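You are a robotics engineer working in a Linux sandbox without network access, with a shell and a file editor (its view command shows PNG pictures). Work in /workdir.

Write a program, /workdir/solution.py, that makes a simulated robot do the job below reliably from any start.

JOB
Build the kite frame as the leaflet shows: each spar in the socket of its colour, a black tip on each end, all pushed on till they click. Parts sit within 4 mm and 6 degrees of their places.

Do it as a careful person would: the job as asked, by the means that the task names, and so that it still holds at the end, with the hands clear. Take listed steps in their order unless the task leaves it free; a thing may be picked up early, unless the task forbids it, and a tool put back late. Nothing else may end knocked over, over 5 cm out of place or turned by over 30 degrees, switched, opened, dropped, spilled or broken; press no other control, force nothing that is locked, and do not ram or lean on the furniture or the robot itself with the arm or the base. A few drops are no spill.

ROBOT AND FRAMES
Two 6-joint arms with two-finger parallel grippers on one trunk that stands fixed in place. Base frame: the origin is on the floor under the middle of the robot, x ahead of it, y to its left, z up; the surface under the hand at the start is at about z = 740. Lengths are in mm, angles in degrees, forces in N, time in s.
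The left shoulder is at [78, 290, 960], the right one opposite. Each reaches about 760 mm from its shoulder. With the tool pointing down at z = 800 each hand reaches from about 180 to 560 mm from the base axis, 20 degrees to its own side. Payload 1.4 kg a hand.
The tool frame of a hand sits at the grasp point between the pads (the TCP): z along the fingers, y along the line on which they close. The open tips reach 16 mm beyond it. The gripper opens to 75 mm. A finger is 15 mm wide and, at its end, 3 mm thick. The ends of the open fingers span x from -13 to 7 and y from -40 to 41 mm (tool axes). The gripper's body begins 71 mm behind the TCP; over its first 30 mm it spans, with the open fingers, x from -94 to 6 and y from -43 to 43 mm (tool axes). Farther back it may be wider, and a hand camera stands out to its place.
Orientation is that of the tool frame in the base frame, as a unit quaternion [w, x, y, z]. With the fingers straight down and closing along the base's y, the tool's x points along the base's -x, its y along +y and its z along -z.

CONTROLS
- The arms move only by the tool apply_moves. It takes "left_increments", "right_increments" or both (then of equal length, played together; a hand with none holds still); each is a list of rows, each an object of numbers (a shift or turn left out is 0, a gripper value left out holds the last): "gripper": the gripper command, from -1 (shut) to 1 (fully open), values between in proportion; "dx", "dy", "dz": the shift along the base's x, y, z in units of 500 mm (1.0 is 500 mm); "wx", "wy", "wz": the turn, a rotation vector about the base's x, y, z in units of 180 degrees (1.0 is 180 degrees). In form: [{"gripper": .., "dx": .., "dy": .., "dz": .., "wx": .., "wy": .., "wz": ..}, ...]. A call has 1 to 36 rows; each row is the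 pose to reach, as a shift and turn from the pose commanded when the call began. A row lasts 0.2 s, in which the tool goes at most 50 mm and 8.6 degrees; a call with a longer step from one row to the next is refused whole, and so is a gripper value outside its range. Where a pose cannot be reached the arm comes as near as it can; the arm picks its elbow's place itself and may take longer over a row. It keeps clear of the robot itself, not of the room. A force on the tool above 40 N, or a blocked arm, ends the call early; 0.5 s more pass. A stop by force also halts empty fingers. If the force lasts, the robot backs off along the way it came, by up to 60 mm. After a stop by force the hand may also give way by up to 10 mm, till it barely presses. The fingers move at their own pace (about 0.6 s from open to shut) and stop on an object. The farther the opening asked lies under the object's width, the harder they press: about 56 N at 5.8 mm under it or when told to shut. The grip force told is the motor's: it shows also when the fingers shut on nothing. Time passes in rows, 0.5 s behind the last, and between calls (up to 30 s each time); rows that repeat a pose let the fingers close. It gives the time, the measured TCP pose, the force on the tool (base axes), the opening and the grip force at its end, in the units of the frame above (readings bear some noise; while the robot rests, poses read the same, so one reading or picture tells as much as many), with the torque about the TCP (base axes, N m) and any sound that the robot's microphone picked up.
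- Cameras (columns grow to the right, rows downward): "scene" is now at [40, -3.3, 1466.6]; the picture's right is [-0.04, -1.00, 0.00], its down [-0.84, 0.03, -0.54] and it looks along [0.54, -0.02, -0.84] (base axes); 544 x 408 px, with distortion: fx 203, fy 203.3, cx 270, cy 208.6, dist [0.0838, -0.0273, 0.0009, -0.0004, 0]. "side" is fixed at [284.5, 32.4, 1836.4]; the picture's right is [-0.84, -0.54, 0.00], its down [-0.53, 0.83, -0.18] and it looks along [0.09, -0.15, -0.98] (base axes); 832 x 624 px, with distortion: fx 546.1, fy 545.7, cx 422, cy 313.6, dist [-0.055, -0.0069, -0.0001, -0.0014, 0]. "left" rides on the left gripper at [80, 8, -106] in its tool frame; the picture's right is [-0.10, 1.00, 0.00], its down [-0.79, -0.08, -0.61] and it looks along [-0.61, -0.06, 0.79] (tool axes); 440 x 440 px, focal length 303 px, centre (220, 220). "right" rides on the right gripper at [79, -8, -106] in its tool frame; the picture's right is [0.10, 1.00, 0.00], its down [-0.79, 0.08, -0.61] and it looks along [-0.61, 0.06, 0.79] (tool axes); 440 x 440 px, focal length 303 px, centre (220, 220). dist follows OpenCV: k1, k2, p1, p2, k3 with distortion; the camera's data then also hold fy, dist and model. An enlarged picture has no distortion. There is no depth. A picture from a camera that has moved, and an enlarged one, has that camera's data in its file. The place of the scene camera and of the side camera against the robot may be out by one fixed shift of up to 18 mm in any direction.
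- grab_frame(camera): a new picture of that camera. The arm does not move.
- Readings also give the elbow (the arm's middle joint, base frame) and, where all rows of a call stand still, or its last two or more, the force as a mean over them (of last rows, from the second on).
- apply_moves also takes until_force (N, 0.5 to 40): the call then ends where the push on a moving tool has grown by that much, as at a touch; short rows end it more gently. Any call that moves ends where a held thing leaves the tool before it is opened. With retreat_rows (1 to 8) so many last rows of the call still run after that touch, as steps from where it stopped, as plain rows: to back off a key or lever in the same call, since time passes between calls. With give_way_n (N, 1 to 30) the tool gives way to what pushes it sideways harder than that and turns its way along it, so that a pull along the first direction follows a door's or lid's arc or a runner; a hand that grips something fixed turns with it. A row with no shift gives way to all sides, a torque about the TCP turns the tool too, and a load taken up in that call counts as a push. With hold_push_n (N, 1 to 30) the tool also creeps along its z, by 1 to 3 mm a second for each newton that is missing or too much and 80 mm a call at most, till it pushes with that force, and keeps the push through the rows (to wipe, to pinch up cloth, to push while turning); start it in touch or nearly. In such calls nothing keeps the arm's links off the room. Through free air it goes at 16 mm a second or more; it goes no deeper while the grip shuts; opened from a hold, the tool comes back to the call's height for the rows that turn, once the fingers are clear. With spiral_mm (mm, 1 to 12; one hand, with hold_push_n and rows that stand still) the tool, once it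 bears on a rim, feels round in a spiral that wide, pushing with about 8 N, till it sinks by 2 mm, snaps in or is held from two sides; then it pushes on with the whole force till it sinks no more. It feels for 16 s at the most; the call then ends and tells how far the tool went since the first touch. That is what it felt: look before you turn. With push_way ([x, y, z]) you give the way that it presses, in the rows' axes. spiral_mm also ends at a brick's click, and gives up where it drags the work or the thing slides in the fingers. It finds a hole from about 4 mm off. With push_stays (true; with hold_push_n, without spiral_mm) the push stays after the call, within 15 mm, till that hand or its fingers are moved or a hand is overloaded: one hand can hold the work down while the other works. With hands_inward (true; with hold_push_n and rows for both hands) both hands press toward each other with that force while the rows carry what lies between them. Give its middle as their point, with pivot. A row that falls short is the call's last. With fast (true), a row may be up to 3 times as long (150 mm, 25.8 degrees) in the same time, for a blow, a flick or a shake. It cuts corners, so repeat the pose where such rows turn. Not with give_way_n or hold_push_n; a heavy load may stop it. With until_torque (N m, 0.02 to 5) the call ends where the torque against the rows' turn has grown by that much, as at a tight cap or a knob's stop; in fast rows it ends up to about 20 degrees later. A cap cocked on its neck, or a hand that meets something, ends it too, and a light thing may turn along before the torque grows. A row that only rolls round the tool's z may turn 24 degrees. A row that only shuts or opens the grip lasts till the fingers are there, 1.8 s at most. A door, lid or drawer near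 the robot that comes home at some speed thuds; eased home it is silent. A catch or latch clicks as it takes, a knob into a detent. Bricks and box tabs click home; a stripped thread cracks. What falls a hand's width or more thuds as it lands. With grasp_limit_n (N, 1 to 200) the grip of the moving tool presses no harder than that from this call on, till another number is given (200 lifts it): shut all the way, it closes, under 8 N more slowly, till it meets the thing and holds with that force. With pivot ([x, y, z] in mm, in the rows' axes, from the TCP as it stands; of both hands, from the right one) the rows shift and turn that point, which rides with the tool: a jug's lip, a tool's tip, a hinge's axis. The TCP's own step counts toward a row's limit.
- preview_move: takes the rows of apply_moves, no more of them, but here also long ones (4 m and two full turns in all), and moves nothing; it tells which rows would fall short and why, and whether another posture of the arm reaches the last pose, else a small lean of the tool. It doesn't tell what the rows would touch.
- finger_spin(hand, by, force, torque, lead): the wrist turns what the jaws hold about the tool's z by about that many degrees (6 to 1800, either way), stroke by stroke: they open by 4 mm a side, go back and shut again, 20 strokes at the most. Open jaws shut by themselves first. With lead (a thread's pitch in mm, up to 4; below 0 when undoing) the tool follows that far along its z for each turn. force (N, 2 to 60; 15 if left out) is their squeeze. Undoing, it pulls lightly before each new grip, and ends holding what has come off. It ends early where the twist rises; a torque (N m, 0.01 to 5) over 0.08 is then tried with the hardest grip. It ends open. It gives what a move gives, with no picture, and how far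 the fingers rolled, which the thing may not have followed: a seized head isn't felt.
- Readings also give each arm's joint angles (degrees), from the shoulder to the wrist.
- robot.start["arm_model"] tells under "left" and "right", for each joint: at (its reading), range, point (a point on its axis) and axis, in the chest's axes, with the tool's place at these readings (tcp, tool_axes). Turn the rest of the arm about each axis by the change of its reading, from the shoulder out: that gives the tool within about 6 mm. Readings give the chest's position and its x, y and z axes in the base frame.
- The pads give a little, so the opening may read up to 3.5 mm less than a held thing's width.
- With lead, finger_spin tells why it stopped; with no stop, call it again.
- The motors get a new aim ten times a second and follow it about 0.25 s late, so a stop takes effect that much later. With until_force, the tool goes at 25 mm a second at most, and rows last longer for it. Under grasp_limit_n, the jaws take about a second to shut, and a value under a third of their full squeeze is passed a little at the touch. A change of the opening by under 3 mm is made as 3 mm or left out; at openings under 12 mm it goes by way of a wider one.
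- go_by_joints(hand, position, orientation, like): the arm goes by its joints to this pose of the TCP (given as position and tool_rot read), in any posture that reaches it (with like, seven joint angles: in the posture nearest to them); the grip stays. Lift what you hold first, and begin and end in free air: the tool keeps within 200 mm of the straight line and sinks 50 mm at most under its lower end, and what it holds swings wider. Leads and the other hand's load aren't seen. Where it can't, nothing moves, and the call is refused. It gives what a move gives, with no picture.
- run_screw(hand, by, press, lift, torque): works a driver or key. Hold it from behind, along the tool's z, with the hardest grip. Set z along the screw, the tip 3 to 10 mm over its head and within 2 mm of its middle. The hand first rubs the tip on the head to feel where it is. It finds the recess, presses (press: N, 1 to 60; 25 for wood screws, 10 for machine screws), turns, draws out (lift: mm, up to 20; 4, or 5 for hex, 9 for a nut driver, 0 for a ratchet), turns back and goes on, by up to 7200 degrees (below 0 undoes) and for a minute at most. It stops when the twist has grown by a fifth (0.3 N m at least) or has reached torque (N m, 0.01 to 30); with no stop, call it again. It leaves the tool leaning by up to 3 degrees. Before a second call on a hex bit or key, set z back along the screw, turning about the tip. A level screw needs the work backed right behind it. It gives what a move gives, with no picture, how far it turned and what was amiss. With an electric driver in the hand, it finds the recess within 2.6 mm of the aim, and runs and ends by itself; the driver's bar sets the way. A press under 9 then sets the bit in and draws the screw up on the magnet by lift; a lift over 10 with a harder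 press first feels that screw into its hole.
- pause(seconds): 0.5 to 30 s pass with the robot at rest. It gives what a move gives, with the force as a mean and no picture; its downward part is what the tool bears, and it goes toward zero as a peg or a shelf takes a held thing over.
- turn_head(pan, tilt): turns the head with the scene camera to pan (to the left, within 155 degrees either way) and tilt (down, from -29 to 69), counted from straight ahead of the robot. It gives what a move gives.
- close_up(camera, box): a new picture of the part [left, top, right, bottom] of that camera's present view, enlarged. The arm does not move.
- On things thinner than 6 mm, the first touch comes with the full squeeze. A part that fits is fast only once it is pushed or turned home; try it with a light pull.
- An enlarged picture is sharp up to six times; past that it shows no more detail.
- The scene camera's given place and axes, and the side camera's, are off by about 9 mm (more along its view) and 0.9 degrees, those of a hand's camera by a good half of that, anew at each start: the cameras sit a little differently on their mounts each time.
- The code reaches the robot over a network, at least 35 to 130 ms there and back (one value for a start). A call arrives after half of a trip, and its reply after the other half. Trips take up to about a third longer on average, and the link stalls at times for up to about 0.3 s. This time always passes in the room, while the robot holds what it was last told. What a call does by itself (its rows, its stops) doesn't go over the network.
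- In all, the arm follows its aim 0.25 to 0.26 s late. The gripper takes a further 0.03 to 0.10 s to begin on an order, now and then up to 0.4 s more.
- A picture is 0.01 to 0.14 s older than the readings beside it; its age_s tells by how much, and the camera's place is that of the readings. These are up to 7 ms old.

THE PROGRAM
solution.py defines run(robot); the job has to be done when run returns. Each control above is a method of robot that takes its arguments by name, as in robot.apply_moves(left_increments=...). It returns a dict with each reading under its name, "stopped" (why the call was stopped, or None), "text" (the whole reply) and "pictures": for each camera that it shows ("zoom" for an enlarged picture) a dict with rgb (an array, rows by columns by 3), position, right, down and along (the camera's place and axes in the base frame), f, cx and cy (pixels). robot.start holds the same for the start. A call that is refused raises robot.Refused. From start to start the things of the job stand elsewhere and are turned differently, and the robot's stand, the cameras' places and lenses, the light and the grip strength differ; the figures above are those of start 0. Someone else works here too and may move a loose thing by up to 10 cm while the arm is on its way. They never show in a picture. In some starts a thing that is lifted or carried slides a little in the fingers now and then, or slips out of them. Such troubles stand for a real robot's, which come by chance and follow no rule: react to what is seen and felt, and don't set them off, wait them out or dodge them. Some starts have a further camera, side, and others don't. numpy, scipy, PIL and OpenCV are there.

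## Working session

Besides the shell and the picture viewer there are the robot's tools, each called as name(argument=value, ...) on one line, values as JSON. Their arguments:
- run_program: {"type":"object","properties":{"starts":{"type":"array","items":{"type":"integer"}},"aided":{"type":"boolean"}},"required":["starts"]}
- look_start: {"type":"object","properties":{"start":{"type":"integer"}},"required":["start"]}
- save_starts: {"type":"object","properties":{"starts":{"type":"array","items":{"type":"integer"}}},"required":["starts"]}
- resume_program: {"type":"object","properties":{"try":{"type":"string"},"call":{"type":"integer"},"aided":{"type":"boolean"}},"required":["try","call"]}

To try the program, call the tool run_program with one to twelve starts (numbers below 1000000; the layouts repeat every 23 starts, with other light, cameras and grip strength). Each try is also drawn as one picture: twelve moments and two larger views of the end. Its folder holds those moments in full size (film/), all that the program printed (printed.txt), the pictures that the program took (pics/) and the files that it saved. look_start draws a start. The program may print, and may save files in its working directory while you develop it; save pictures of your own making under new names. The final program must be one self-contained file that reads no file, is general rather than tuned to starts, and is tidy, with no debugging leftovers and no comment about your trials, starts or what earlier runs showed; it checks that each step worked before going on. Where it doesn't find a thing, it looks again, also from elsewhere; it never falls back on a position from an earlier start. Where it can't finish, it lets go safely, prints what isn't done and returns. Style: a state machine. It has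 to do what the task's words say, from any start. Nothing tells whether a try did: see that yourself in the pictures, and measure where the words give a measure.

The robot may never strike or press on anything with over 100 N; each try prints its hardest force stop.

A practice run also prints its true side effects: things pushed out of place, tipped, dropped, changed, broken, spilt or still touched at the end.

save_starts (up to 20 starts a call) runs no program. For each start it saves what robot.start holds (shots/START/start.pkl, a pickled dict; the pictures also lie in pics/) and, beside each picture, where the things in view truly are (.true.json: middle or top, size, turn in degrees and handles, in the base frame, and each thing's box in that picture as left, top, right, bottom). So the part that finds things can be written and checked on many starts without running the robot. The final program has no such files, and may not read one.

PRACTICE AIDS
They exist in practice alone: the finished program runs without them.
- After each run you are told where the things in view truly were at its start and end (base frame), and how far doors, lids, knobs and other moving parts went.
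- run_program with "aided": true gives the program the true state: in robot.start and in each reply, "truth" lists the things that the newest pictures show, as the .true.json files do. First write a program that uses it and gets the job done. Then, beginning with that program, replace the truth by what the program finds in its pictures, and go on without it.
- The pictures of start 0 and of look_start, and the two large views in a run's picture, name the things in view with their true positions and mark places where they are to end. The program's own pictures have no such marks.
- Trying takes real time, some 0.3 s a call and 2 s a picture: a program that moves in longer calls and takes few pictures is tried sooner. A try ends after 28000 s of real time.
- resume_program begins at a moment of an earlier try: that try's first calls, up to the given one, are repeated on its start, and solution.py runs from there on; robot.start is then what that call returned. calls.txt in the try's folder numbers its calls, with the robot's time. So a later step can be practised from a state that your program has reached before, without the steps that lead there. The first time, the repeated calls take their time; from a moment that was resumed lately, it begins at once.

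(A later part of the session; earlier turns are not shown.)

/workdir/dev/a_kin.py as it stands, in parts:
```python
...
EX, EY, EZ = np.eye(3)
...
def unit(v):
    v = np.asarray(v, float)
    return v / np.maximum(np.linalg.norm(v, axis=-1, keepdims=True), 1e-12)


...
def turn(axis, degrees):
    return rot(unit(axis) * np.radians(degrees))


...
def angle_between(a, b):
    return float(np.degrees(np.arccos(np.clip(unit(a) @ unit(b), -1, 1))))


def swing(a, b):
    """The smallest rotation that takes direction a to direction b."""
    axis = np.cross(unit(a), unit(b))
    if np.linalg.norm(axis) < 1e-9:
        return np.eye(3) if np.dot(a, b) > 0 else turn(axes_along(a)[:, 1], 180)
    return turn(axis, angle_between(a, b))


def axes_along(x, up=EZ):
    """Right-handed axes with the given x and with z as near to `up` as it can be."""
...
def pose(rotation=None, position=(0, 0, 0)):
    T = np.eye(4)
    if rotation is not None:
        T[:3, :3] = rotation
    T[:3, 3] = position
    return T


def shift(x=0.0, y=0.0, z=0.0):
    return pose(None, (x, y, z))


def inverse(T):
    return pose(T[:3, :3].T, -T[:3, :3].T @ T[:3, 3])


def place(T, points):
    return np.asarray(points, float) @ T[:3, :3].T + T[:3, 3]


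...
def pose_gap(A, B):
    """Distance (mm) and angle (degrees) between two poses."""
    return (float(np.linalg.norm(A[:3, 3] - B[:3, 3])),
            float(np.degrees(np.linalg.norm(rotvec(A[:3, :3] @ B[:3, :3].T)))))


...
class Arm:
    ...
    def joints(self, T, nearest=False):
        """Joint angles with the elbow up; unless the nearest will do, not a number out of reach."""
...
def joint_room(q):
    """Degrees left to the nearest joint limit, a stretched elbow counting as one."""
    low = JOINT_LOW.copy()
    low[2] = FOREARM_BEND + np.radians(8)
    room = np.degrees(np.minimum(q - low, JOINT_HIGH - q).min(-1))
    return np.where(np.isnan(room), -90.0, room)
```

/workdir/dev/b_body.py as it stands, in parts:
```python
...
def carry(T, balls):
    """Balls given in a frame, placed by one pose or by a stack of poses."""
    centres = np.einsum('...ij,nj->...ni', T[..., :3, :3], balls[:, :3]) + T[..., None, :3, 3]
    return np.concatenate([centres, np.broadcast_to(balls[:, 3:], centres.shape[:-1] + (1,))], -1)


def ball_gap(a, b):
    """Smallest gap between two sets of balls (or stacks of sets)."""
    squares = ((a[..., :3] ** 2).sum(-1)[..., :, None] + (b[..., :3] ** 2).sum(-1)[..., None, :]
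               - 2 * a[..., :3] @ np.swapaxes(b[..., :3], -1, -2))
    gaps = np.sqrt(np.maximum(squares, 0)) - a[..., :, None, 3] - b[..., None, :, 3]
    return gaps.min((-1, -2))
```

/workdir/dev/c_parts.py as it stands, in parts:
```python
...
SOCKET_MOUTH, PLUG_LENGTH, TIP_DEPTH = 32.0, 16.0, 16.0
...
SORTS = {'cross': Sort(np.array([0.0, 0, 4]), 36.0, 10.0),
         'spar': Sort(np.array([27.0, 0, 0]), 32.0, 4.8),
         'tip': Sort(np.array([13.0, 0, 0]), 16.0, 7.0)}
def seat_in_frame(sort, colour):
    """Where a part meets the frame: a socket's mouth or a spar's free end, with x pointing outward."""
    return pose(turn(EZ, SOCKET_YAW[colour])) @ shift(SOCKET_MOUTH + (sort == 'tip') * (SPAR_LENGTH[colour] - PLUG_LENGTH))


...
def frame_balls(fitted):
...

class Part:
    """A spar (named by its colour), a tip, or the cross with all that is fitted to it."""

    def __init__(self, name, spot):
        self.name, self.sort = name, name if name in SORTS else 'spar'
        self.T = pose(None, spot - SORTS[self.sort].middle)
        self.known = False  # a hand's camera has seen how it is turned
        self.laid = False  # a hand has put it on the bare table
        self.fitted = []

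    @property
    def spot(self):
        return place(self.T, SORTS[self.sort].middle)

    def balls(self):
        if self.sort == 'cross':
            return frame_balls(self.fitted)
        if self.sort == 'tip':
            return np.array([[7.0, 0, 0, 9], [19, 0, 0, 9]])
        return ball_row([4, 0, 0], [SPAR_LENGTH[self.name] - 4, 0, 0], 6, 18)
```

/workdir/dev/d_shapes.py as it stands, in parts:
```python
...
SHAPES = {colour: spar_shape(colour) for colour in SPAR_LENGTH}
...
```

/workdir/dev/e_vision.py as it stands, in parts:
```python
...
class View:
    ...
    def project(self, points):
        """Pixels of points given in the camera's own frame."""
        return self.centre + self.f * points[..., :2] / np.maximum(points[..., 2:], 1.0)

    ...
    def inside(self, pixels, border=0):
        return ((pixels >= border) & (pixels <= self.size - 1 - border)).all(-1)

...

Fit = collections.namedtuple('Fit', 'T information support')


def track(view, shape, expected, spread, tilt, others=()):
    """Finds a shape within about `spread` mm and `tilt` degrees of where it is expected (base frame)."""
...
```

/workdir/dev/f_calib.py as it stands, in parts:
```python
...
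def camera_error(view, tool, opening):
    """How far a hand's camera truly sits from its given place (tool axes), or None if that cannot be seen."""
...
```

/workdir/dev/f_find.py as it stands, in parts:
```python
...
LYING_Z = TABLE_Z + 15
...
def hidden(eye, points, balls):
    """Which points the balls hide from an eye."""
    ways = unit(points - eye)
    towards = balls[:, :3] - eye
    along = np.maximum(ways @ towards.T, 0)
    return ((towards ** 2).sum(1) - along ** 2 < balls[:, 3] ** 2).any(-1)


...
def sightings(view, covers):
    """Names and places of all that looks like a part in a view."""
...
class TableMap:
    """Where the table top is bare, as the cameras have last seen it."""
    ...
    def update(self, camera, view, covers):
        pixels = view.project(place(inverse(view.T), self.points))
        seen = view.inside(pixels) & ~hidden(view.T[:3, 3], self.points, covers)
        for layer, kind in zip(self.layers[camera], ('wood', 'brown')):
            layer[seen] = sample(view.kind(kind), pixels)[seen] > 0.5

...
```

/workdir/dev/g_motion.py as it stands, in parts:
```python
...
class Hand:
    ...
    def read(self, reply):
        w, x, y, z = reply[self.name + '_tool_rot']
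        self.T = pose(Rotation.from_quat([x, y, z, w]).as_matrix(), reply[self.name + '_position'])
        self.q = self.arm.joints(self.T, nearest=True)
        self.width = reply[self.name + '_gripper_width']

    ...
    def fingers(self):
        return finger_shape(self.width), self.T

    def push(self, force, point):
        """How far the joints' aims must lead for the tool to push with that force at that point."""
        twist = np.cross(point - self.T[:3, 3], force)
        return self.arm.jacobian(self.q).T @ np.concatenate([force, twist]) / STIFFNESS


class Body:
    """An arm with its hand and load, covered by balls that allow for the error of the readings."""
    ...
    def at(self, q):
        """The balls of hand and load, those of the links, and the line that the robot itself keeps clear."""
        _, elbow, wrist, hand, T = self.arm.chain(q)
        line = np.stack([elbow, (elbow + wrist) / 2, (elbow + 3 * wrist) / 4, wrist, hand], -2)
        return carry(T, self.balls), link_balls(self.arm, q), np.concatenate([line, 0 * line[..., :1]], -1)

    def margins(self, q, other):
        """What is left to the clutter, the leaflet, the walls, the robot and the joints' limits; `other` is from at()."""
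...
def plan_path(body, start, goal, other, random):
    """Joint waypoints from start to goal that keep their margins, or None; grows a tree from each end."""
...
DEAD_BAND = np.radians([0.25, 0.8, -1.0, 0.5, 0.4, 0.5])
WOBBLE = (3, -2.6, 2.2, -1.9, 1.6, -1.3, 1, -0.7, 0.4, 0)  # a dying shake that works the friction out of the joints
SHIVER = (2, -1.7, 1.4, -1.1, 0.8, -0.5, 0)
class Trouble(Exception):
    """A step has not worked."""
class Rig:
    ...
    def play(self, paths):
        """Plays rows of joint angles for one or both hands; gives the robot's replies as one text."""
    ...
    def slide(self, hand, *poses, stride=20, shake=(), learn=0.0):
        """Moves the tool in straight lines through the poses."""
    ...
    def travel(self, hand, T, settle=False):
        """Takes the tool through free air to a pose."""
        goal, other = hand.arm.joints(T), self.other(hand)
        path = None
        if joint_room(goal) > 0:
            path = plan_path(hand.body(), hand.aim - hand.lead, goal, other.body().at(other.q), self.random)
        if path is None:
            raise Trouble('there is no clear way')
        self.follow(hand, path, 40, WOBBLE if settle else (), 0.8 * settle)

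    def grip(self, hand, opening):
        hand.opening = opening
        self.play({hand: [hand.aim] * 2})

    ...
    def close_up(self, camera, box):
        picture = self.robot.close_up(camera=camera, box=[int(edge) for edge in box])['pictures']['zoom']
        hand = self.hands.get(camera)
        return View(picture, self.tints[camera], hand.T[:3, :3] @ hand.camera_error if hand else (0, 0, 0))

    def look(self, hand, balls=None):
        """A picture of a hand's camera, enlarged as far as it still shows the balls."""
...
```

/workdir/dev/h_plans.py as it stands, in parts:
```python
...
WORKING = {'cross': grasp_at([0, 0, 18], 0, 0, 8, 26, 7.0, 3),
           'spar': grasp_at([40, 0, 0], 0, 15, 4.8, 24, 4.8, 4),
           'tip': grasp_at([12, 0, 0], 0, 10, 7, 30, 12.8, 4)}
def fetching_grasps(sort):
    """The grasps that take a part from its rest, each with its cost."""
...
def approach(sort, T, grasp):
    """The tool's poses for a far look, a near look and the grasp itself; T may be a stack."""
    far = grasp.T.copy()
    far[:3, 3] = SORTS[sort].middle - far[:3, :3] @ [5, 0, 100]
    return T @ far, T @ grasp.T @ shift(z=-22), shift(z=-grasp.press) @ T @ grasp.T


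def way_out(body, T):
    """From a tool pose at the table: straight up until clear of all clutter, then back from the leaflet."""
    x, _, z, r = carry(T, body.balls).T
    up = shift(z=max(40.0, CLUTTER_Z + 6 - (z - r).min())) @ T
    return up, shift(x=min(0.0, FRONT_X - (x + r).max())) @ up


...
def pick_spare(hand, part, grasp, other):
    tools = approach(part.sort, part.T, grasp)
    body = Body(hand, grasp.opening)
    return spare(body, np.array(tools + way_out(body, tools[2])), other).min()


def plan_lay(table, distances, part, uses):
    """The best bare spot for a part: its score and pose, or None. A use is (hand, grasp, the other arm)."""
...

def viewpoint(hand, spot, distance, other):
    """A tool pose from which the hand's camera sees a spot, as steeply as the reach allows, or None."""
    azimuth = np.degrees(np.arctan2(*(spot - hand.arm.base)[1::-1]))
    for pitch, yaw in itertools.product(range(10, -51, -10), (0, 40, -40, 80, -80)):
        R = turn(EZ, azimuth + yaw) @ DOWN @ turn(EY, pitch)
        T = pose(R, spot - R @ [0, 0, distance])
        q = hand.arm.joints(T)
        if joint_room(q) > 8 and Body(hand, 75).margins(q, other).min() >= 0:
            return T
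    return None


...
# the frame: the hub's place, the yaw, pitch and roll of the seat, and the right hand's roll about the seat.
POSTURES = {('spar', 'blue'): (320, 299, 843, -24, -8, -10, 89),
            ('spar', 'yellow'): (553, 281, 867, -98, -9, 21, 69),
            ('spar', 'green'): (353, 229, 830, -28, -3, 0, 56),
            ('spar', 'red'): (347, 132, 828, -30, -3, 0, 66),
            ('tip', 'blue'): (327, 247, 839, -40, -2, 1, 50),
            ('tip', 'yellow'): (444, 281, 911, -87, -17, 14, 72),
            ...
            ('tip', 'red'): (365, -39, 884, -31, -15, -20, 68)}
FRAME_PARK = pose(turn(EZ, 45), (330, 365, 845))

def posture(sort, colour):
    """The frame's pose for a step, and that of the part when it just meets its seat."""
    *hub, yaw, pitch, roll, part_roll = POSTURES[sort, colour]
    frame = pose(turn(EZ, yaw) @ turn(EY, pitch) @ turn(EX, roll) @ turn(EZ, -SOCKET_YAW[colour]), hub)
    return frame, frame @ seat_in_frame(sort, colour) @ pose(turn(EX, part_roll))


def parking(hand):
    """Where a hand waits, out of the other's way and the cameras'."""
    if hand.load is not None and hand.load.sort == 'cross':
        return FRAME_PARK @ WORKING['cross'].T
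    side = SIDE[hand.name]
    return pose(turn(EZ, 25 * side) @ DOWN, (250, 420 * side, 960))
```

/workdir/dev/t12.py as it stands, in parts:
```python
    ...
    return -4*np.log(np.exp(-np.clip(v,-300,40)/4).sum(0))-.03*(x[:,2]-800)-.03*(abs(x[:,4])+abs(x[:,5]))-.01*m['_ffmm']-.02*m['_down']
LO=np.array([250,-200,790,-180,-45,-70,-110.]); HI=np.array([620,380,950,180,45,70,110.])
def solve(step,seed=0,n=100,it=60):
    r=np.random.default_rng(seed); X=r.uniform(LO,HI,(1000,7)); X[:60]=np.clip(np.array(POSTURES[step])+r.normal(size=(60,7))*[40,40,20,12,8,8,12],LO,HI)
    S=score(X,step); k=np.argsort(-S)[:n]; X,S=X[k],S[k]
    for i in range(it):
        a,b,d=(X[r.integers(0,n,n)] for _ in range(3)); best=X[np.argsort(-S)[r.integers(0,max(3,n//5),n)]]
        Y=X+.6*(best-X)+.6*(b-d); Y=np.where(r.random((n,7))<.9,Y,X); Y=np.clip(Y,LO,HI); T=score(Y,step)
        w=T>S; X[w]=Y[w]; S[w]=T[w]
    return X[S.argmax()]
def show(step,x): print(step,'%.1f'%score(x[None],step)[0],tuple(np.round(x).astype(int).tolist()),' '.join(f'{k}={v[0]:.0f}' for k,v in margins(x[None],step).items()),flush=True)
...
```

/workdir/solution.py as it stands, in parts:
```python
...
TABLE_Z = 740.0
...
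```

```bash
cd /workdir; sed -i 's/^LO=np.array(\[250,/LO=np.array([335,/; s/-.02\*m\[._down.\]/-.06*np.maximum(m["_down"],50)/' dev/t12.py
cat > dev/t13.py <<'E'
__name__='x'
exec(open('/workdir/dev/t12.py').read())
for step in LEAFLET[int(sys.argv[1])::2]:
    show(step,solve(step))
    old=POSTURES[step]
    for seed,yaw in enumerate((-130,-80,-30,20)):
        POSTURES[step]=(400,100,860,yaw,0,0,40 if seed%2 else -40)
        LO[3],HI[3]=yaw-35,yaw+35
        show(step,solve(step,seed,n=70,it=50))
    LO[3],HI[3]=-180,180
E
export OMP_NUM_THREADS=1 OPENBLAS_NUM_THREADS=1; (python3 dev/t13.py 0 > /tmp/p0.txt &) ; (python3 dev/t13.py 1 > /tmp/p1.txt &)
cat > dev/k_job.py <<'E'


# ----------------------------------------------------------- the state machine
class Job:
    """Each state is a method that does one step, checks it and gives the next state.

    The left hand holds the frame by its fin and the right hand fits the parts. A part that cannot be taken
    in its working grasp where it lies is first laid on the bare table, turned to suit that grasp.
    """
    PATIENCE = 14  # troubles that one step of the leaflet may have

    def __init__(self, robot):
        self.rig, self.table = Rig(robot), TableMap()
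        self.holder, self.fitter = self.rig.hands['left'], self.rig.hands['right']
        self.loose, self.fitted, self.troubles, self.scans = [], [], 0, 0
        self.uncalibrated = list(self.rig.hands.values())
        self.part = self.user = self.hand = self.grasp = None  # what is fetched, for which hand, by which, and how
        self.seat, self.misses = None, 0
        self.done = False

    def run(self):
        state = self.survey
        while state:
            try:
                state = state()
            except (Trouble, self.rig.robot.Refused) as trouble:
                print(f'{state.__name__}: {trouble}')
                self.troubles += 1
                state = self.recover if self.troubles < self.PATIENCE else self.give_up

    # .......................................................... what is left to do
    @property
    def steps(self):
        return [step for step in LEAFLET if step not in self.fitted]

    def wanted(self):
        """How many parts of each name are still to be taken from the table."""
        names = collections.Counter(['cross'] + [colour if sort == 'spar' else sort for sort, colour in self.steps])
        return names - collections.Counter(hand.load.name for hand in self.rig.hands.values() if hand.load)

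    def missing(self):
        return self.wanted() - collections.Counter(part.name for part in self.loose)

    def nearest(self, name, hand):
        """The loose part of that name that the hand gets most easily."""
        return min((part for part in self.loose if part.name == name), default=None,
                   key=lambda part: self.reach(hand, part) - 500 * part.laid)

    @staticmethod
    def reach(hand, part):
        return np.linalg.norm((part.spot - hand.arm.base)[:2])

    def choose(self):
        if not self.steps:
            return self.put_down if self.holder.load else self.finish
        if self.holder.load and self.fitter.load:
            return self.present
        if self.fitter.load:
            self.hand, self.user = self.fitter, self.fitter
            return self.lay
        sort, colour = self.steps[0]
        self.part, self.user = self.nearest(colour if sort == 'spar' else sort, self.fitter), self.fitter
        if not self.holder.load:
            frame = self.nearest('cross', self.holder)
            beyond = [part for part in self.loose if part.name != 'cross' and part.name in self.wanted() and not part.laid
                      and self.reach(self.fitter, part) > max(self.reach(self.holder, part), 520)]
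            self.part, self.user = (beyond[0], self.fitter) if beyond and frame and frame.known else (frame, self.holder)
        if self.part is None:
            raise Trouble('a part is missing')
        return self.plan if self.part.known else self.inspect

    # ............................................................. finding the parts
    def park(self, hand):
        if pose_gap(hand.T, parking(hand)) > (30, 0):
            self.rig.travel(hand, parking(hand))

    def parked(self, hand, with_frame=False):
        """The balls of an arm as it waits, with its present load or with the whole frame."""
        if with_frame:
            body = Body(hand, 7, carry(inverse(WORKING['cross'].T), frame_balls(LEAFLET)))
            return body.at(hand.arm.joints(FRAME_PARK @ WORKING['cross'].T))
        return hand.body().at(hand.arm.joints(parking(hand)))

    def covers(self, margin):
        """Balls over all that hides the table or is known not to be a new find."""
        known = [carry(part.T, part.balls()) + [0, 0, 0, 14] for part in self.loose if part.known and part.fitted]
        return np.vstack([self.rig.covers(margin)] + known)

    def note(self, seen):
        """Adds what one camera has sighted to the list of loose parts."""
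        before = list(self.loose)
        for name, spot in seen:
            apart = [np.linalg.norm(part.spot - spot) - (38 if part in before else 12) - 30 * (name == 'cross')
                     for part in self.loose if part.name == name]
            if name in self.wanted() and min(apart, default=1) > 0:
                self.loose.append(Part(name, spot, self.fitted if name == 'cross' else []))

    def survey(self):
        """Searches the table through the fixed cameras, in enlarged tiles."""
        for hand in self.rig.hands.values():
            self.park(hand)
        self.loose = [part for part in self.loose if part.known]
        for camera, whole in self.rig.fixed.items():
            pixels = whole.project(place(inverse(whole.T), self.table.points[8:-8, 12:-12]))
            pixels = pixels[whole.inside(pixels)]
            size = min(whole.size[0], 0.5 * whole.size[0] * whole.f / np.linalg.norm(whole.T[:3, 3] - (450, 0, TABLE_Z)) * 1.6)
            size = np.round(whole.size * size / whole.size[0])
            low, high = pixels.min(0), np.maximum(pixels.max(0) - size, pixels.min(0))
            counts = np.ceil((high - low) / (0.8 * size)).astype(int) + 1
            seen = []
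            for corner in itertools.product(*map(np.linspace, low, high, counts)):
                corner = np.minimum(np.round(corner), whole.size - size)
                if ((pixels > corner + 0.1 * size) & (pixels < corner + 0.9 * size)).all(1).any():
                    view = self.rig.close_up(camera, [*corner, *(corner + size)])
                    self.table.update(camera, view, self.rig.covers(20))
                    seen += sightings(view, self.covers(0))
            self.note([(name, spot) for name, spot in seen if name in self.missing()])
            if not self.missing():
                break
        return self.calibrate if self.uncalibrated else self.scan

    def calibrate(self):
        """Finds each hand camera's true place from the fingertips, seen against the bare table."""
        hand, distances = self.uncalibrated[0], self.distances()
        reach = np.linalg.norm(self.table.points - hand.arm.base, axis=-1)
        score = distances - 0.3 * np.abs(reach - 470) + self.rig.random.normal(size=reach.shape) * 10 * self.troubles
        T = viewpoint(hand, self.table.points.reshape(-1, 3)[score.argmax()], 100, self.parked(self.rig.other(hand)), -60)
        if T is None:
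            raise Trouble('there is no place to look at the fingers')
        hand.opening = 75
        self.rig.travel(hand, T)
        error = camera_error(self.rig.look(hand), hand.T, hand.width)
        if error is None:
            raise Trouble('the fingertips are not seen clearly')
        hand.camera_error = error
        self.park(self.uncalibrated.pop(0))
        return self.calibrate if self.uncalibrated else self.scan

    def scan(self):
        """Looks for what the fixed cameras have missed with the hands' cameras, patch by patch."""
        patches = [np.array([x, y, LYING_Z]) for x, ys in ((400, (400, 140, -140, -400)), (600, (-400, -140, 140, 400))) for y in ys]
        for _ in patches:
            if not self.missing():
                break
            spot, self.scans = patches[self.scans % len(patches)], self.scans + 1
            hand, T = self.spectator(spot, 210, self.holder if spot[1] > 0 else self.fitter)
            if hand:
                self.note([(name, spot) for name, spot in sightings(self.visit(hand, T), self.covers(0)) if name in self.missing()])
        if self.missing() and self.holder.load:
            return self.put_down
        return self.choose

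    def spectator(self, spot, distance, preferred):
        """An empty hand that can look at a spot, and its pose for that."""
        for hand in (preferred, self.rig.other(preferred)):
            T = None if hand.load else viewpoint(hand, spot, distance, self.parked(self.rig.other(hand)))
            if T is not None:
                return hand, T
        return None, None

    def visit(self, hand, T):
        self.park(self.rig.other(hand))
        hand.opening = 75
        self.rig.travel(hand, T)
        return self.rig.look(hand)

    def inspect(self):
        """Goes near a part to see exactly where and how it lies."""
        part = self.part
        nearer = min(self.rig.hands.values(), key=lambda hand: self.reach(hand, part) - 120 * (hand is self.user))
        hand, T = self.spectator(part.spot, 130, nearer)
        if hand is None and self.holder.load:
            return self.put_down
        self.loose.remove(part)
        if hand is None:
            raise Trouble(f'the {part.name} cannot be looked at')
        others = [other.spot for other in self.loose if other.known and other.name == part.name]
        spots = [spot for name, spot in sightings(self.visit(hand, T), self.covers(0)) if name == part.name
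                 and all(np.linalg.norm(spot - other) > 25 for other in others)]
        for spot in sorted(spots, key=lambda spot: np.linalg.norm(spot - part.spot))[:2] + [part.spot]:
            view = self.rig.look(hand, np.array([[*spot, SORTS[part.sort].radius + 30]]))
            middle = shift(*-SORTS[part.sort].middle)
            fit = max((track(view, SHAPES[part.name], pose(turn(EZ, yaw), spot) @ middle, 28, 17, [hand.fingers()])
                       for yaw in range(0, 360, 30)), key=lambda fit: fit.support)
            if fit.support > SURE:
                part.T, part.known, part.laid = upright(part.sort, fit.T), True, False
                frame = carry(part.T, part.balls())
                self.loose = [part] + [other for other in self.loose if other.known or not part.fitted
                                       or ball_gap(frame, np.array([[*other.spot, 25]])) > 0]
                return self.choose
        raise Trouble(f'the {part.name} is not where it was seen')

    # ...................................................... picking up and laying down
    def distances(self, without=None):
        balls = [carry(part.T, part.balls()) if part.known else np.array([[*part.spot, SORTS[part.sort].radius + 12]])
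                 for part in self.loose if part is not without]
        return self.table.distances(np.vstack(balls + [np.zeros((0, 4))]))

    def lay_plan(self, hand, part, grasp, user):
        uses = [(hand, grasp, self.parked(self.rig.other(hand)))]
        if user:
            uses.append((user, WORKING[part.sort], self.parked(self.rig.other(user), user is self.fitter)))
        return plan_lay(self.table, self.distances(part), part, uses)

    def plan(self):
        """Chooses the hand and the grasp: the working grasp if it can be had, else one to move the part with."""
        part, user = self.part, self.user
        if part.sort == 'cross' or (part.laid and self.holder.load):
            self.hand, self.grasp = user, WORKING[part.sort]
            if pick_spare(user, part, self.grasp, self.parked(self.rig.other(user))) > 4:
                return self.pick
        options = []
        for hand in (hand for hand in self.rig.hands.values() if not hand.load):
            other = self.parked(self.rig.other(hand))
            for cost, grasp in fetching_grasps(part.sort):
                room = pick_spare(hand, part, grasp, other)
                if room > 4:
                    options.append((cost - min(room, 22) + 6 * (hand is not user), hand, grasp))
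        plans = []
        for cost, hand, grasp in sorted(options, key=lambda option: option[0]):
            plan = self.lay_plan(hand, part, grasp, user)
            plans += [(cost - plan[0], hand, grasp)] if plan else []
            if len(plans) == 4:
                break
        if plans:
            _, self.hand, self.grasp = min(plans, key=lambda plan: plan[0])
            return self.pick
        if self.holder.load:
            part.laid = False
            return self.put_down
        part.known = False
        raise Trouble(f'no hand can take the {part.name}')

    def locate(self, hand, part, spread):
        """Corrects the pose of a part that lies in front of the hand; gives how far off it was, or None."""
        before, sort = part.T, SORTS[part.sort]
        view = self.rig.look(hand, np.array([[*part.spot, sort.radius + spread]]))
        guesses = [before] + [before @ pose(turn(EZ, 180), 2 * sort.middle)] * (part.sort == 'tip')
        fit = max((track(view, SHAPES[part.name], guess, spread, 14, [hand.fingers()]) for guess in guesses),
                  key=lambda fit: fit.support)
        if fit.support < SURE:
            return None
        part.T = upright(part.sort, fit.T)
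        return pose_gap(before, part.T)

    def pick(self):
        rig, hand, part, grasp = self.rig, self.hand, self.part, self.grasp
        self.park(rig.other(hand))
        hand.opening = grasp.opening
        far = approach(part.sort, part.T, grasp)[0]
        rig.travel(hand, far, settle=True)
        for spread in (32, 12, 10, 10):
            gap = self.locate(hand, part, spread)
            if gap is None or gap[1] > 25:
                rig.slide(hand, far)
                part.known = gap is not None
                raise Trouble(f'the {part.name} does not lie as expected')
            if spread < 32 and gap[0] < 6:
                break
            rig.slide(hand, approach(part.sort, part.T, grasp)[1], shake=WOBBLE, learn=0.6)
        _, near, tool = approach(part.sort, part.T, grasp)
        rig.slide(hand, tool, stride=6, shake=SHIVER)
        rig.grip(hand, 0)
        if abs(hand.width - grasp.width) > 2.2:
            width = hand.width
            rig.grip(hand, grasp.opening)
            rig.slide(hand, near, far)
            part.known = False
            raise Trouble(f'the fingers stopped at {width} mm on the {part.name}')
        self.loose.remove(part)
        hand.load, hand.load_pose = part, inverse(grasp.T)
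        up, back = way_out(hand.body(), tool)
        rig.slide(hand, shift(z=20) @ tool, stride=8)
        rig.slide(hand, up, back)
        return self.choose if grasp is WORKING[part.sort] else self.lay

    def put_down(self):
        self.hand, self.user = self.holder, self.holder if self.steps else None
        return self.lay

    def lay(self):
        """Lays the hand's load on a bare spot where the hand that needs it next can take it."""
        rig, hand, part = self.rig, self.hand, self.hand.load
        self.park(rig.other(hand))
        for camera, whole in rig.fixed.items():
            self.table.update(camera, rig.close_up(camera, [0, 0, *whole.size]), rig.covers(20))
        grasp = Grasp(inverse(hand.load_pose), hand.width + 18, hand.width, 0)
        plan = self.lay_plan(hand, part, grasp, self.user) or self.lay_plan(hand, part, grasp, None)
        if plan is None:
            raise Trouble(f'there is no room for the {part.name}')
        tool = plan[1] @ grasp.T
        up, _ = way_out(hand.body(), tool)
        rig.travel(hand, up, settle=True)
        rig.slide(hand, shift(z=16) @ tool, stride=14)
        rig.slide(hand, shift(z=-7) @ tool, stride=4, shake=SHIVER)
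        part.T, part.laid, hand.load = plan[1], True, None
        self.loose.append(part)
        rig.grip(hand, grasp.opening)
        rig.slide(hand, tool @ shift(z=-25), shift(z=45) @ tool @ shift(z=-25), stride=14)
        return self.survey if self.missing() and part.sort == 'cross' else self.choose
E
```

```text
(no output)
```

```bash
cd /workdir; cat > dev/l_fit.py <<'E'

    # ................................................................. fitting a part
    def gauge(self, hand, view=None, spread=8):
        """Sees how the load sits in the fingers; tells whether that is still near its working grasp."""
        part, T = hand.load, hand.T @ hand.load_pose
        sort = SORTS[part.sort]
        view = view or self.rig.look(hand, np.array([[*place(T, sort.middle), sort.radius + spread]]))
        fit = track(view, SHAPES[part.name], T, spread, spread, [hand.fingers()])
        if fit.support < SURE:
            return False
        hand.load_pose = inverse(hand.T) @ fit.T
        meant = inverse(WORKING[part.sort].T)
        return (np.linalg.norm(hand.load_pose[:3, 3] - meant[:3, 3]) < 9
                and angle_between(hand.load_pose[:3, 0], meant[:3, 0]) < 15)

    def seat_pose(self):
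        return self.holder.T @ self.seat

    def gap(self):
        """The part's origin as seen from its seat: along the axis and across it."""
        return place(inverse(self.seat_pose()), (self.fitter.T @ self.fitter.load_pose)[:3, 3])

    def lined_up(self, along, aside=(0, 0, 0)):
        """The tool pose that has the part on the seat's axis, that far in front of the seat."""
        seat, part = self.seat_pose(), self.fitter.T @ self.fitter.load_pose
        aligned = pose(swing(part[:3, 0], seat[:3, 0]) @ part[:3, :3], place(seat, along * EX + aside))
        return aligned @ inverse(self.fitter.load_pose)

    def sight(self, spread, tilt):
        """Measures the part and its seat in one picture of the fitting hand."""
        hand, step, seat = self.fitter, self.steps[0], self.seat_pose()
        sort = SORTS[step[0]]
        view = self.rig.look(hand, np.array([[*place(hand.T @ hand.load_pose, sort.middle / 2), sort.radius * 0.7],
                                             [*place(seat, -20 * EX), 24 + spread]]))
        if not self.gauge(hand, view, 4):
            raise Trouble('the part has shifted in the fingers')
        frame = seat @ inverse(seat_in_frame(*step))
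        others = [hand.fingers(), (SHAPES[hand.load.name], hand.T @ hand.load_pose),
                  (finger_shape(self.holder.width), frame @ inverse(self.holder.load_pose))]
        name, expected = ('cross', frame) if step[0] == 'spar' else ('end', seat)
        fit = track(view, SHAPES[name], expected, spread, tilt, others)
        if fit.support < SURE:
            raise Trouble('the seat is not seen')
        self.seat = inverse(self.holder.T) @ fit.T @ inverse(expected) @ seat

    def present(self):
        """Holds the frame out, and brings the part to where its camera sees the seat."""
        rig, holder, fitter, step = self.rig, self.holder, self.fitter, self.steps[0]
        for hand in (fitter, holder):
            if not self.gauge(hand):
                self.hand = self.user = hand
                self.troubles += 1
                return self.lay
        frame, part = posture(*step)
        held = frame @ inverse(holder.load_pose)
        if holder.body().margins(holder.arm.joints(held), fitter.body().at(fitter.q))[6:8].min() < 25:
            self.park(fitter)
        rig.travel(holder, held, settle=True)
        part = holder.T @ inverse(held) @ part @ shift(-PLUG_LENGTH if step[0] == 'spar' else 8)
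        rig.travel(fitter, part @ inverse(fitter.load_pose) @ BACK, settle=True)
        self.seat = holder.load_pose @ seat_in_frame(*step)
        self.sight(22 if step[0] == 'spar' else 40, 12)
        rig.slide(fitter, self.lined_up(14) @ BACK, self.lined_up(14), stride=14, shake=WOBBLE, learn=0.6)
        return self.align

    def align(self):
        """Steers the part onto the seat's axis. After a miss it aims nearer or farther, which a picture tells least."""
        for attempt in range(8):
            self.sight(6 if attempt else 10, 4)
            eye = place(inverse(self.seat_pose()) @ self.fitter.T, self.fitter.mount[:3, 3])
            aside = unit(eye * (0, 1, 1)) * (0, 2.5, -2.5, 5, -5)[self.misses % 5]
            gap, part = self.gap() - aside, self.fitter.T @ self.fitter.load_pose
            if (gap[0] < 10 and np.hypot(*gap[1:]) < 0.9 + 0.15 * attempt
                    and angle_between(part[:3, 0], self.seat_pose()[:3, 0]) < 2 + 0.3 * attempt):
                return self.insert
            self.rig.slide(self.fitter, self.lined_up(7, aside), stride=8, shake=WOBBLE, learn=0.6)
        raise Trouble('the part does not settle in line')

    def creep(self, distance):
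        """Moves the part along the seat's axis in small steps, shivering so that nothing sticks."""
        hand, count = self.fitter, int(np.ceil(abs(distance) / 3.2))
        start, way = hand.arm.tool(hand.aim), self.seat_pose()[:3, 0]
        aims = [hand.arm.joints(shift(*(way * distance * (i + 1) / count)) @ start) for i in range(count)]
        self.rig.play({hand: [aim + size * DEAD_BAND for aim in aims for size in SHIVER]})

    def insert(self):
        """Slides the part in without force; it has to go most of the way and then stop."""
        depth = PLUG_LENGTH if self.steps[0][0] == 'spar' else TIP_DEPTH
        self.creep(-self.gap()[0] - depth - 8)
        print('in', self.gap())
        if -depth - 3 < self.gap()[0] < -depth / 2:
            return self.press
        self.misses += 1
        if self.misses % 5 == 0:
            raise Trouble('the part does not find its seat')
        self.creep(depth + 17)
        return self.align

    def press(self):
        """Both hands push toward each other, harder each time, until the part clicks and withstands a light pull."""
        holder, fitter, step = self.holder, self.fitter, self.steps[0]
        ramp = np.concatenate([np.linspace(0, 1, 11)[1:], np.linspace(1, 0, 11)])[:, None]
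        for force in (10, 15, 20, 25, 30):
            seat, part = holder.T @ holder.load_pose @ seat_in_frame(*step), fitter.T @ fitter.load_pose
            heard = self.rig.play({holder: holder.aim + ramp * holder.push(force * seat[:3, 0], seat[:3, 3]),
                                   fitter: fitter.aim + ramp * fitter.push(-force * part[:3, 0], part[:3, 3])})
            print('press', force, self.gap(), [l for l in heard.split('\n') if 'heard' in l])
            if 'snap' in heard or 'click' in heard:
                break
        before = self.gap()[0]
        self.creep(25)
        print('pull', self.gap())
        if self.gap()[0] - before > 6:
            raise Trouble('the part is not fast')
        self.creep(-16)
        return self.release

    def release(self):
        hand = self.fitter
        self.fitted.append(self.steps[0])
        self.troubles, self.misses, self.seat, opening, hand.load = 0, 0, None, WORKING[hand.load.sort].opening, None
        self.rig.grip(hand, opening)
        self.rig.slide(hand, hand.T @ BACK, stride=12)
        self.park(hand)
        return self.choose

    # ....................................................... troubles, and the end
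    def recover(self):
        """Notes what has slipped out, and takes the hands away from the frame and the table."""
        rig, fitter = self.rig, self.fitter
        hands = (fitter, self.holder)
        for hand in hands:
            if hand.load and hand.width < 2:
                part, hand.load = hand.load, None
                part.T, part.known, part.laid = hand.T @ hand.load_pose, False, False
                part.T[2, 3] += LYING_Z - part.spot[2]
                self.loose.append(part)
        if self.seat is not None:
            clear = shift(*(self.seat_pose()[:3, 0] * max(0, 14 - self.gap()[0]))) @ fitter.T
            far, self.seat = np.hypot(*self.gap()[1:]) > 35, None
            if not far:
                rig.slide(fitter, clear, clear @ BACK, stride=8)
            self.park(fitter)
        for hand in hands:
            if hand.body().margins(hand.q, hand.body().at(hand.q))[0] < -5:
                rig.slide(hand, *way_out(hand.body(), hand.T))
        return self.survey if self.missing() else self.calibrate if self.uncalibrated else self.choose

    def give_up(self):
        """Lays down what the hands hold, as well as can be done."""
        for step in (self.recover, *[self.lay] * 2):
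            self.hand, self.user = self.fitter if self.fitter.load else self.holder, None
            try:
                if self.hand.load or step == self.recover:
                    step()
            except (Trouble, self.rig.robot.Refused) as trouble:
                print(f'while letting go: {trouble}')
        return self.finish

    def finish(self):
        self.troubles = self.PATIENCE
        for hand in self.rig.hands.values():
            try:
                self.park(hand)
            except (Trouble, self.rig.robot.Refused) as trouble:
                print(f'the {hand.name} hand is not parked: {trouble}')
        undone = [f'{colour} spar' if sort == 'spar' else f'tip of the {colour} spar' for sort, colour in self.steps]
        print('Not done: ' + ', '.join(undone) if undone else 'The kite frame is built.')


def run(robot):
    Job(robot).run()
E
python3 - <<'E'
import re
def sub(f,a,b):
    s=open(f).read(); assert a in s,(f,a); open(f,'w').write(s.replace(a,b))
sub('dev/c_parts.py',"def __init__(self, name, spot):","def __init__(self, name, spot, fitted=()):")
sub('dev/c_parts.py',"        self.fitted = []\n","        self.fitted = fitted\n")
sub('dev/c_parts.py',"class Part:",'''def upright(sort, T):
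    """A round part's pose with its z as near to the vertical as its axis allows."""
    return T if sort == 'cross' else pose(axes_along(T[:3, 0]), T[:3, 3])


class Part:''')
sub('dev/e_vision.py',"Fit = collections.namedtuple('Fit', 'T information support')\n","Fit = collections.namedtuple('Fit', 'T information support')\nSURE = 0.45  # the share of an outline that has to lie on edges for a thing to count as seen\n")
sub('dev/h_plans.py',"def viewpoint(hand, spot, distance, other):","def viewpoint(hand, spot, distance, other, aside=0):")
sub('dev/h_plans.py',"R @ [0, 0, distance])","R @ [aside, 0, distance])")
sub('dev/h_plans.py',"FRAME_PARK = ","BACK = shift(z=-55)\nFRAME_PARK = ")
sub('dev/k_job.py',"self.parked(self.rig.other(hand)), -60)","self.parked(self.rig.other(hand)), -45)")
sub('dev/k_job.py',"        if pose_gap(hand.T, parking(hand)) > (30, 0):\n","        distance, angle = pose_gap(hand.T, parking(hand))\n        if distance > 30 or angle > 8:\n")
sub('dev/k_job.py',"        self.done = False\n","")
sub('dev/f_find.py',"""    towards = balls[:, :3] - eye
""","""    balls = balls[np.linalg.norm(balls[:, :3] - eye, axis=1) > balls[:, 3] + 35]
    towards = balls[:, :3] - eye
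""")
sub('dev/g_motion.py',"""        goal, other = hand.arm.joints(T), self.other(hand)
        path = None
        if joint_room(goal) > 0:
            path = plan_path(hand.body(), hand.aim - hand.lead, goal, other.body().at(other.q), self.random)
""","""        goal, body, other = hand.arm.joints(T), hand.body(), self.other(hand)
        other, path = other.body().at(other.q), None
        if body.margins(goal, other)[2:].min() > -18:
            path = plan_path(body, hand.aim - hand.lead, goal, other, self.random)
""")
E
cat > dev/z_debug.py <<'E'


# ---- development hooks (not part of the final program)
import pickle, time, os, traceback
np.set_printoptions(precision=1, suppress=True, linewidth=200)
_LOG = {'n': 0, 'tracks': [], 'views': []}
_track = track
def _shape_name(s):
    return next((k for k, v in SHAPES.items() if v is s), None)
def track(view, shape, expected, spread, tilt, others=(), **k):
    fit = _track(view, shape, expected, spread, tilt, others, **k)
    if not hasattr(view, 'n'):
        view.n = len(_LOG['views'])
        _LOG['views'].append(dict(png=cv2.imencode('.png', view.rgb.astype(np.uint8))[1], T=view.T, f=view.f, centre=view.centre, tint=view.tint, call=_LOG['n'], tools=_LOG['tools']()))
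    _LOG['tracks'].append(dict(view=view.n, name=_shape_name(shape), expected=expected, spread=spread, tilt=tilt, k=k, T=fit.T, support=fit.support, state=_LOG['state'],
                               others=[(_shape_name(s) or s.opening, T) for s, T in others]))
    if tilt != 17:
        print(f'      v{view.n} {_shape_name(shape)} {fit.support:.2f} d', place(inverse(expected), fit.T[:3, 3]), 'a %.1f' % angle_between(fit.T[:3, 0], expected[:3, 0]))
    return fit
_finger_shape = finger_shape
def finger_shape(opening):
    s = _finger_shape(opening); s.opening = opening; return s
class _Robot:
    def __init__(s, r): s.r = r; s.start = r.start; s.Refused = r.Refused; s.t = 0; s.truth = None
    def __getattr__(s, name):
        def f(**k):
            r = getattr(s.r, name)(**k); _LOG['n'] += 1; s.t = r.get('time', s.t)
            s.truth = r.get('truth', s.truth)
            extra = [l for l in r['text'].split('\n') if not l.startswith(('left_', 'right_', 'time', 'chest', 'head', 'left j', 'right j')) and 'times;' not in l and l.strip()]
            if (extra and name == 'apply_moves') or r.get('stopped'): print('   >>', _LOG['n'], r.get('stopped'), extra)
            return r
        return f
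def _wrap(name):
    f = getattr(Job, name)
    def g(self):
        _LOG['state'] = name; t = time.process_time()
        who = self.part.name if self.part and name in ('inspect', 'plan', 'pick') else ''
        if name != 'choose': print(f'[{_LOG["n"]} t={self.rig.robot.t:.0f}] {name} {who}', (self.part.spot if who else ''), (self.hand.name if name in ('pick', 'lay') else ''))
        if name in ('present', 'survey', 'put_down') or (name == 'choose' and not self.fitter.load):
            rb = self.rig.robot; self.rig.robot = None
            pickle.dump(self, open(f'job_{_LOG["n"]}_{name}.pkl', 'wb')); self.rig.robot = rb
        r = f(self)
        if name in ('survey', 'scan'): print('    loose', [(p.name, p.spot.round()[:2].astype(int).tolist()) for p in self.loose])
        if name == 'calibrate': print('    errors', [h.camera_error for h in self.rig.hands.values()])
        if name == 'inspect': print('    at', self.part.spot, 'axis', self.part.T[:3, 0] * 10, 'support %.2f' % max([t['support'] for t in _LOG['tracks'][-12:]] + [0]))
        if name == 'plan' and self.grasp is not None: print('    grasp', 'working' if self.grasp is WORKING[self.part.sort] else (self.grasp.T[:3, 2] * 10, self.grasp.width), '%.1fs' % (time.process_time() - t))
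        if name == 'lay': print('    laid', self.loose[-1].name, self.loose[-1].spot, self.loose[-1].T[:3, 0] * 10)
        if name == 'pick': print('    width', self.hand.width)
        return r
    g.__name__ = name; setattr(Job, name, g)
for _n in 'survey calibrate scan choose inspect plan pick put_down lay present align insert press release recover give_up finish'.split(): _wrap(_n)
def run(robot):
    job = Job(_Robot(robot)); _LOG['tools'] = lambda: {n: (h.T, h.width) for n, h in job.rig.hands.items()}
    try:
        if globals().get('DEV_MAIN'): DEV_MAIN(job)
        else: job.run()
    except Exception: print(traceback.format_exc())
    finally: pickle.dump({k: _LOG[k] for k in ('tracks', 'views')}, open('tracks.pkl', 'wb'))
E
cat > dev/build.sh <<'E'
#!/bin/bash
# usage: build.sh [final | extra.py]
cd /workdir/dev
cat a_kin.py b_body.py c_parts.py d_shapes.py e_vision.py f_calib.py f_find.py g_motion.py h_plans.py k_job.py l_fit.py > ../solution.py
if [ "$1" != final ]; then cat z_debug.py $1 >> ../solution.py; fi
python3 -m py_compile ../solution.py && wc -l ../solution.py
E
chmod +x dev/build.sh; dev/build.sh; cat /tmp/p0.txt /tmp/p1.txt | cut -c1-170
```

```text
1590 ../solution.py
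('spar', 'blue') 13.9 (335, 118, 843, -22, -9, -44, 90) jH=38 jI=46 jF=37 look=34 hands=22 frame=49 room=34 wrist=45 see=41 _ffmm=163 _down=50
('spar', 'blue') 9.1 (460, 155, 839, -96, -33, -2, 90) jH=26 jI=24 jF=28 look=34 hands=22 frame=49 room=31 wrist=45 see=41 _ffmm=157 _down=91
('spar', 'blue') 12.9 (335, 181, 834, -45, -18, -26, 90) jH=34 jI=34 jF=40 look=34 hands=22 frame=49 room=33 wrist=45 see=41 _ffmm=173 _down=68
('spar', 'blue') 13.9 (335, 118, 842, -22, -8, -44, 90) jH=37 jI=46 jF=37 look=34 hands=22 frame=49 room=34 wrist=45 see=41 _ffmm=162 _down=50
('spar', 'blue') 13.8 (335, 145, 843, -15, -7, -44, 90) jH=39 jI=43 jF=34 look=34 hands=22 frame=49 room=34 wrist=45 see=41 _ffmm=164 _down=50
('spar', 'green') 11.6 (335, 295, 828, -26, -2, 1, 52) jH=40 jI=31 jF=39 look=36 hands=19 frame=49 room=31 wrist=33 see=31 _ffmm=206 _down=57
('spar', 'green') 5.2 (437, 117, 878, -95, -41, 36, 52) jH=39 jI=23 jF=37 look=36 hands=19 frame=49 room=28 wrist=33 see=31 _ffmm=160 _down=91
('spar', 'green') 11.4 (464, 205, 828, -45, -9, 1, 52) jH=36 jI=32 jF=40 look=36 hands=19 frame=49 room=31 wrist=33 see=31 _ffmm=203 _down=57
('spar', 'green') 11.6 (335, 294, 828, -26, -2, 1, 52) jH=40 jI=31 jF=39 look=36 hands=19 frame=49 room=31 wrist=33 see=31 _ffmm=206 _down=57
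('spar', 'green') 11.0 (335, 229, 828, -15, -6, 1, 53) jH=34 jI=33 jF=31 look=37 hands=19 frame=49 room=31 wrist=33 see=31 _ffmm=245 _down=57
('tip', 'blue') 20.8 (335, 166, 846, -49, -5, 0, 46) jH=36 jI=39 jF=43 look=38 hands=74 frame=31 room=38 wrist=40 see=204 _ffmm=222 _down=53
('tip', 'blue') 13.1 (388, -49, 935, -108, 23, 41, -41) jH=37 jI=28 jF=30 look=38 hands=67 frame=31 room=32 wrist=33 see=196 _ffmm=159 _down=6
('spar', 'yellow') 11.1 (559, 294, 891, -96, -12, 22, 69) jH=36 jI=29 jF=36 look=36 hands=24 frame=49 room=35 wrist=49 see=38 _ffmm=179 _down=94
('spar', 'yellow') 7.2 (439, -200, 878, -105, 24, 70, -73) jH=23 jI=21 jF=25 look=35 hands=24 frame=49 room=28 wrist=51 see=38 _ffmm=186 _down=24
('spar', 'yellow') 11.1 (558, 292, 892, -96, -12, 23, 68) jH=35 jI=29 jF=37 look=36 hands=24 frame=49 room=35 wrist=48 see=38 _ffmm=179 _down=94
('spar', 'yellow') 9.7 (342, 335, 904, -65, -17, 2, 83) jH=26 jI=30 jF=32 look=34 hands=24 frame=49 room=29 wrist=62 see=40 _ffmm=190 _down=88
('spar', 'yellow') -6.1 (335, 40, 950, 14, -34, -2, 67) jH=9 jI=13 jF=16 look=36 hands=24 frame=49 room=13 wrist=10 see=38 _ffmm=142 _down=71
('spar', 'red') 7.9 (335, 107, 831, -33, -2, -4, 67) jH=32 jI=35 jF=29 look=30 hands=19 frame=24 room=29 wrist=20 see=33 _ffmm=242 _down=66
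('spar', 'red') -3.1 (335, 284, 816, -165, -1, 3, -75) jH=17 jI=8 jF=7 look=28 hands=19 frame=21 room=10 wrist=56 see=34 _ffmm=212 _down=69
('spar', 'red') 7.0 (353, -34, 853, -45, -6, -15, 66) jH=27 jI=28 jF=27 look=30 hands=19 frame=24 room=28 wrist=20 see=33 _ffmm=246 _down=55
('spar', 'red') 7.9 (335, 106, 831, -33, -2, -4, 67) jH=32 jI=35 jF=29 look=30 hands=19 frame=24 room=29 wrist=20 see=33 _ffmm=242 _down=66
('spar', 'red') 6.4 (335, 71, 929, -15, -11, -55, 109) jH=29 jI=35 jF=30 look=30 hands=19 frame=31 room=31 wrist=62 see=41 _ffmm=187 _down=58
('tip', 'yellow') 13.0 (479, 293, 919, -88, -17, 17, 71) jH=31 jI=30 jF=37 look=46 hands=65 frame=31 room=35 wrist=71 see=178 _ffmm=172 _down=96
('tip', 'yellow') 6.1 (378, -200, 950, -121, 30, 59, -57) jH=26 jI=23 jF=23 look=46 hands=57 frame=31 room=26 wrist=43 see=154 _ffmm=192 _down=14
```

```bash
cd /workdir; python3 - <<'E'
s=open('dev/h_plans.py').read()
a=s.index("POSTURES = {"); b=s.index("BACK = ")
s=s[:a]+"""POSTURES = {('spar', 'blue'): (335, 150, 838, -35, -13, -33, 90),
            ('spar', 'yellow'): (558, 292, 892, -96, -12, 23, 68),
            ('spar', 'green'): (370, 260, 828, -32, -4, 1, 53),
            ('spar', 'red'): (335, 107, 831, -33, -2, -4, 67),
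            ('tip', 'blue'): (335, 166, 846, -49, -5, 0, 46),
            ('tip', 'yellow'): (479, 293, 919, -88, -17, 17, 71),
            ('tip', 'green'): (335, 206, 845, -34, -2, 1, 44),
            ('tip', 'red'): (335, 0, 880, -36, -12, -18, 66)}
"""+s[b:]
open('dev/h_plans.py','w').write(s)
E
python3 - <<'E'
__name__='x'
exec(open('/workdir/dev/t12.py').read())
for s in LEAFLET: show(s,np.array(POSTURES[s],float))
E
dev/build.sh
```

```text
('spar', 'blue') 13.1 (335, 150, 838, -35, -13, -33, 90) jH=33 jI=39 jF=42 look=34 hands=22 frame=49 room=33 wrist=45 see=41 _ffmm=176 _down=61
('spar', 'yellow') 10.8 (558, 292, 892, -96, -12, 23, 68) jH=35 jI=28 jF=38 look=36 hands=24 frame=49 room=35 wrist=49 see=38 _ffmm=179 _down=94
('spar', 'green') 11.5 (370, 260, 828, -32, -4, 1, 53) jH=40 jI=31 jF=39 look=38 hands=19 frame=49 room=30 wrist=34 see=31 _ffmm=208 _down=57
('spar', 'red') 7.9 (335, 107, 831, -33, -2, -4, 67) jH=32 jI=35 jF=29 look=30 hands=19 frame=23 room=29 wrist=20 see=33 _ffmm=242 _down=66
('tip', 'blue') 20.7 (335, 166, 846, -49, -5, 0, 46) jH=35 jI=39 jF=43 look=38 hands=74 frame=31 room=38 wrist=41 see=205 _ffmm=222 _down=54
('tip', 'yellow') 12.6 (479, 293, 919, -88, -17, 17, 71) jH=31 jI=29 jF=37 look=46 hands=65 frame=31 room=35 wrist=72 see=178 _ffmm=172 _down=96
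('tip', 'green') 21.2 (335, 206, 845, -34, -2, 1, 44) jH=35 jI=39 jF=40 look=43 hands=72 frame=31 room=39 wrist=41 see=192 _ffmm=217 _down=51
('tip', 'red') 17.8 (335, 0, 880, -36, -12, -18, 66) jH=35 jI=44 jF=34 look=43 hands=51 frame=31 room=38 wrist=38 see=168 _ffmm=252 _down=59
1590 ../solution.py
```

run_program(starts=[3])

```text
start 3: the program ran to its end; ended at 0 s after 0 calls; force stops 0; side effects: none; picture: runs/017_start3/film.png
truly, at the start (base frame, mm): centre cross middle [472.0, 199.0, 757.0], turned 151.0 degrees; yellow spar middle [629.0, -189.0, 759.0], turned -67.0 degrees; spar tip middle [682.0, 425.0, 761.0], turned -38.0 degrees; blue spar middle [624.0, -154.0, 759.0], turned -67.0 degrees; spar tip middle [435.0, -254.0, 761.0], turned -15.0 degrees; red spar middle [611.0, -123.0, 759.0], turned -67.0 degrees; spar tip middle [716.0, 398.0, 761.0], turned -38.0 degrees; green spar middle [650.0, -217.0, 759.0], turned -67.0 degrees; spar tip middle [478.0, -265.0, 761.0], turned -15.0 degrees; tip board middle [455.0, -260.0, 748.0], turned -105.0 degrees
truly, at the end (base frame, mm): centre cross middle [472.0, 199.0, 757.0], turned 151.0 degrees; yellow spar middle [629.0, -189.0, 759.0], turned -67.0 degrees; spar tip middle [682.0, 425.0, 761.0], turned -38.0 degrees; blue spar middle [624.0, -154.0, 759.0], turned -67.0 degrees; spar tip middle [435.0, -254.0, 761.0], turned -15.0 degrees; red spar middle [611.0, -123.0, 759.0], turned -67.0 degrees; spar tip middle [716.0, 398.0, 761.0], turned -38.0 degrees; green spar middle [650.0, -217.0, 759.0], turned -67.0 degrees; spar tip middle [478.0, -265.0, 761.0], turned -15.0 degrees; tip board middle [455.0, -260.0, 748.0], turned -105.0 degrees
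[0 t=0] survey   
Traceback (most recent call last):
  File "solution.py", line 1084, in run
    state = state()
  File "solution.py", line 1573, in g
    pickle.dump(self, open(f'job_{_LOG["n"]}_{name}.pkl', 'wb')); self.rig.robot = rb
    ~~~~~~~~~~~^^^^^^^^^^^^^^^^^^^^^^^^^^^^^^^^^^^^^^^^^^^^^^^^^
_pickle.PicklingError: Can't pickle <class '<run_path>.Job'>: import of module '<run_path>' failed

During handling of the above exception, another exception occurred:

Traceback (most recent call last):
  File "solution.py", line 1588, in run
    else: job.run()
          ~~~~~~~^^
  File "solution.py", line 1085, in run
    except (Trouble, self.rig.robot.Refused) as trouble:
                     ^^^^^^^^^^^^^^^^^^^^^^
AttributeError: 'NoneType' object has no attribute 'Refused'
```

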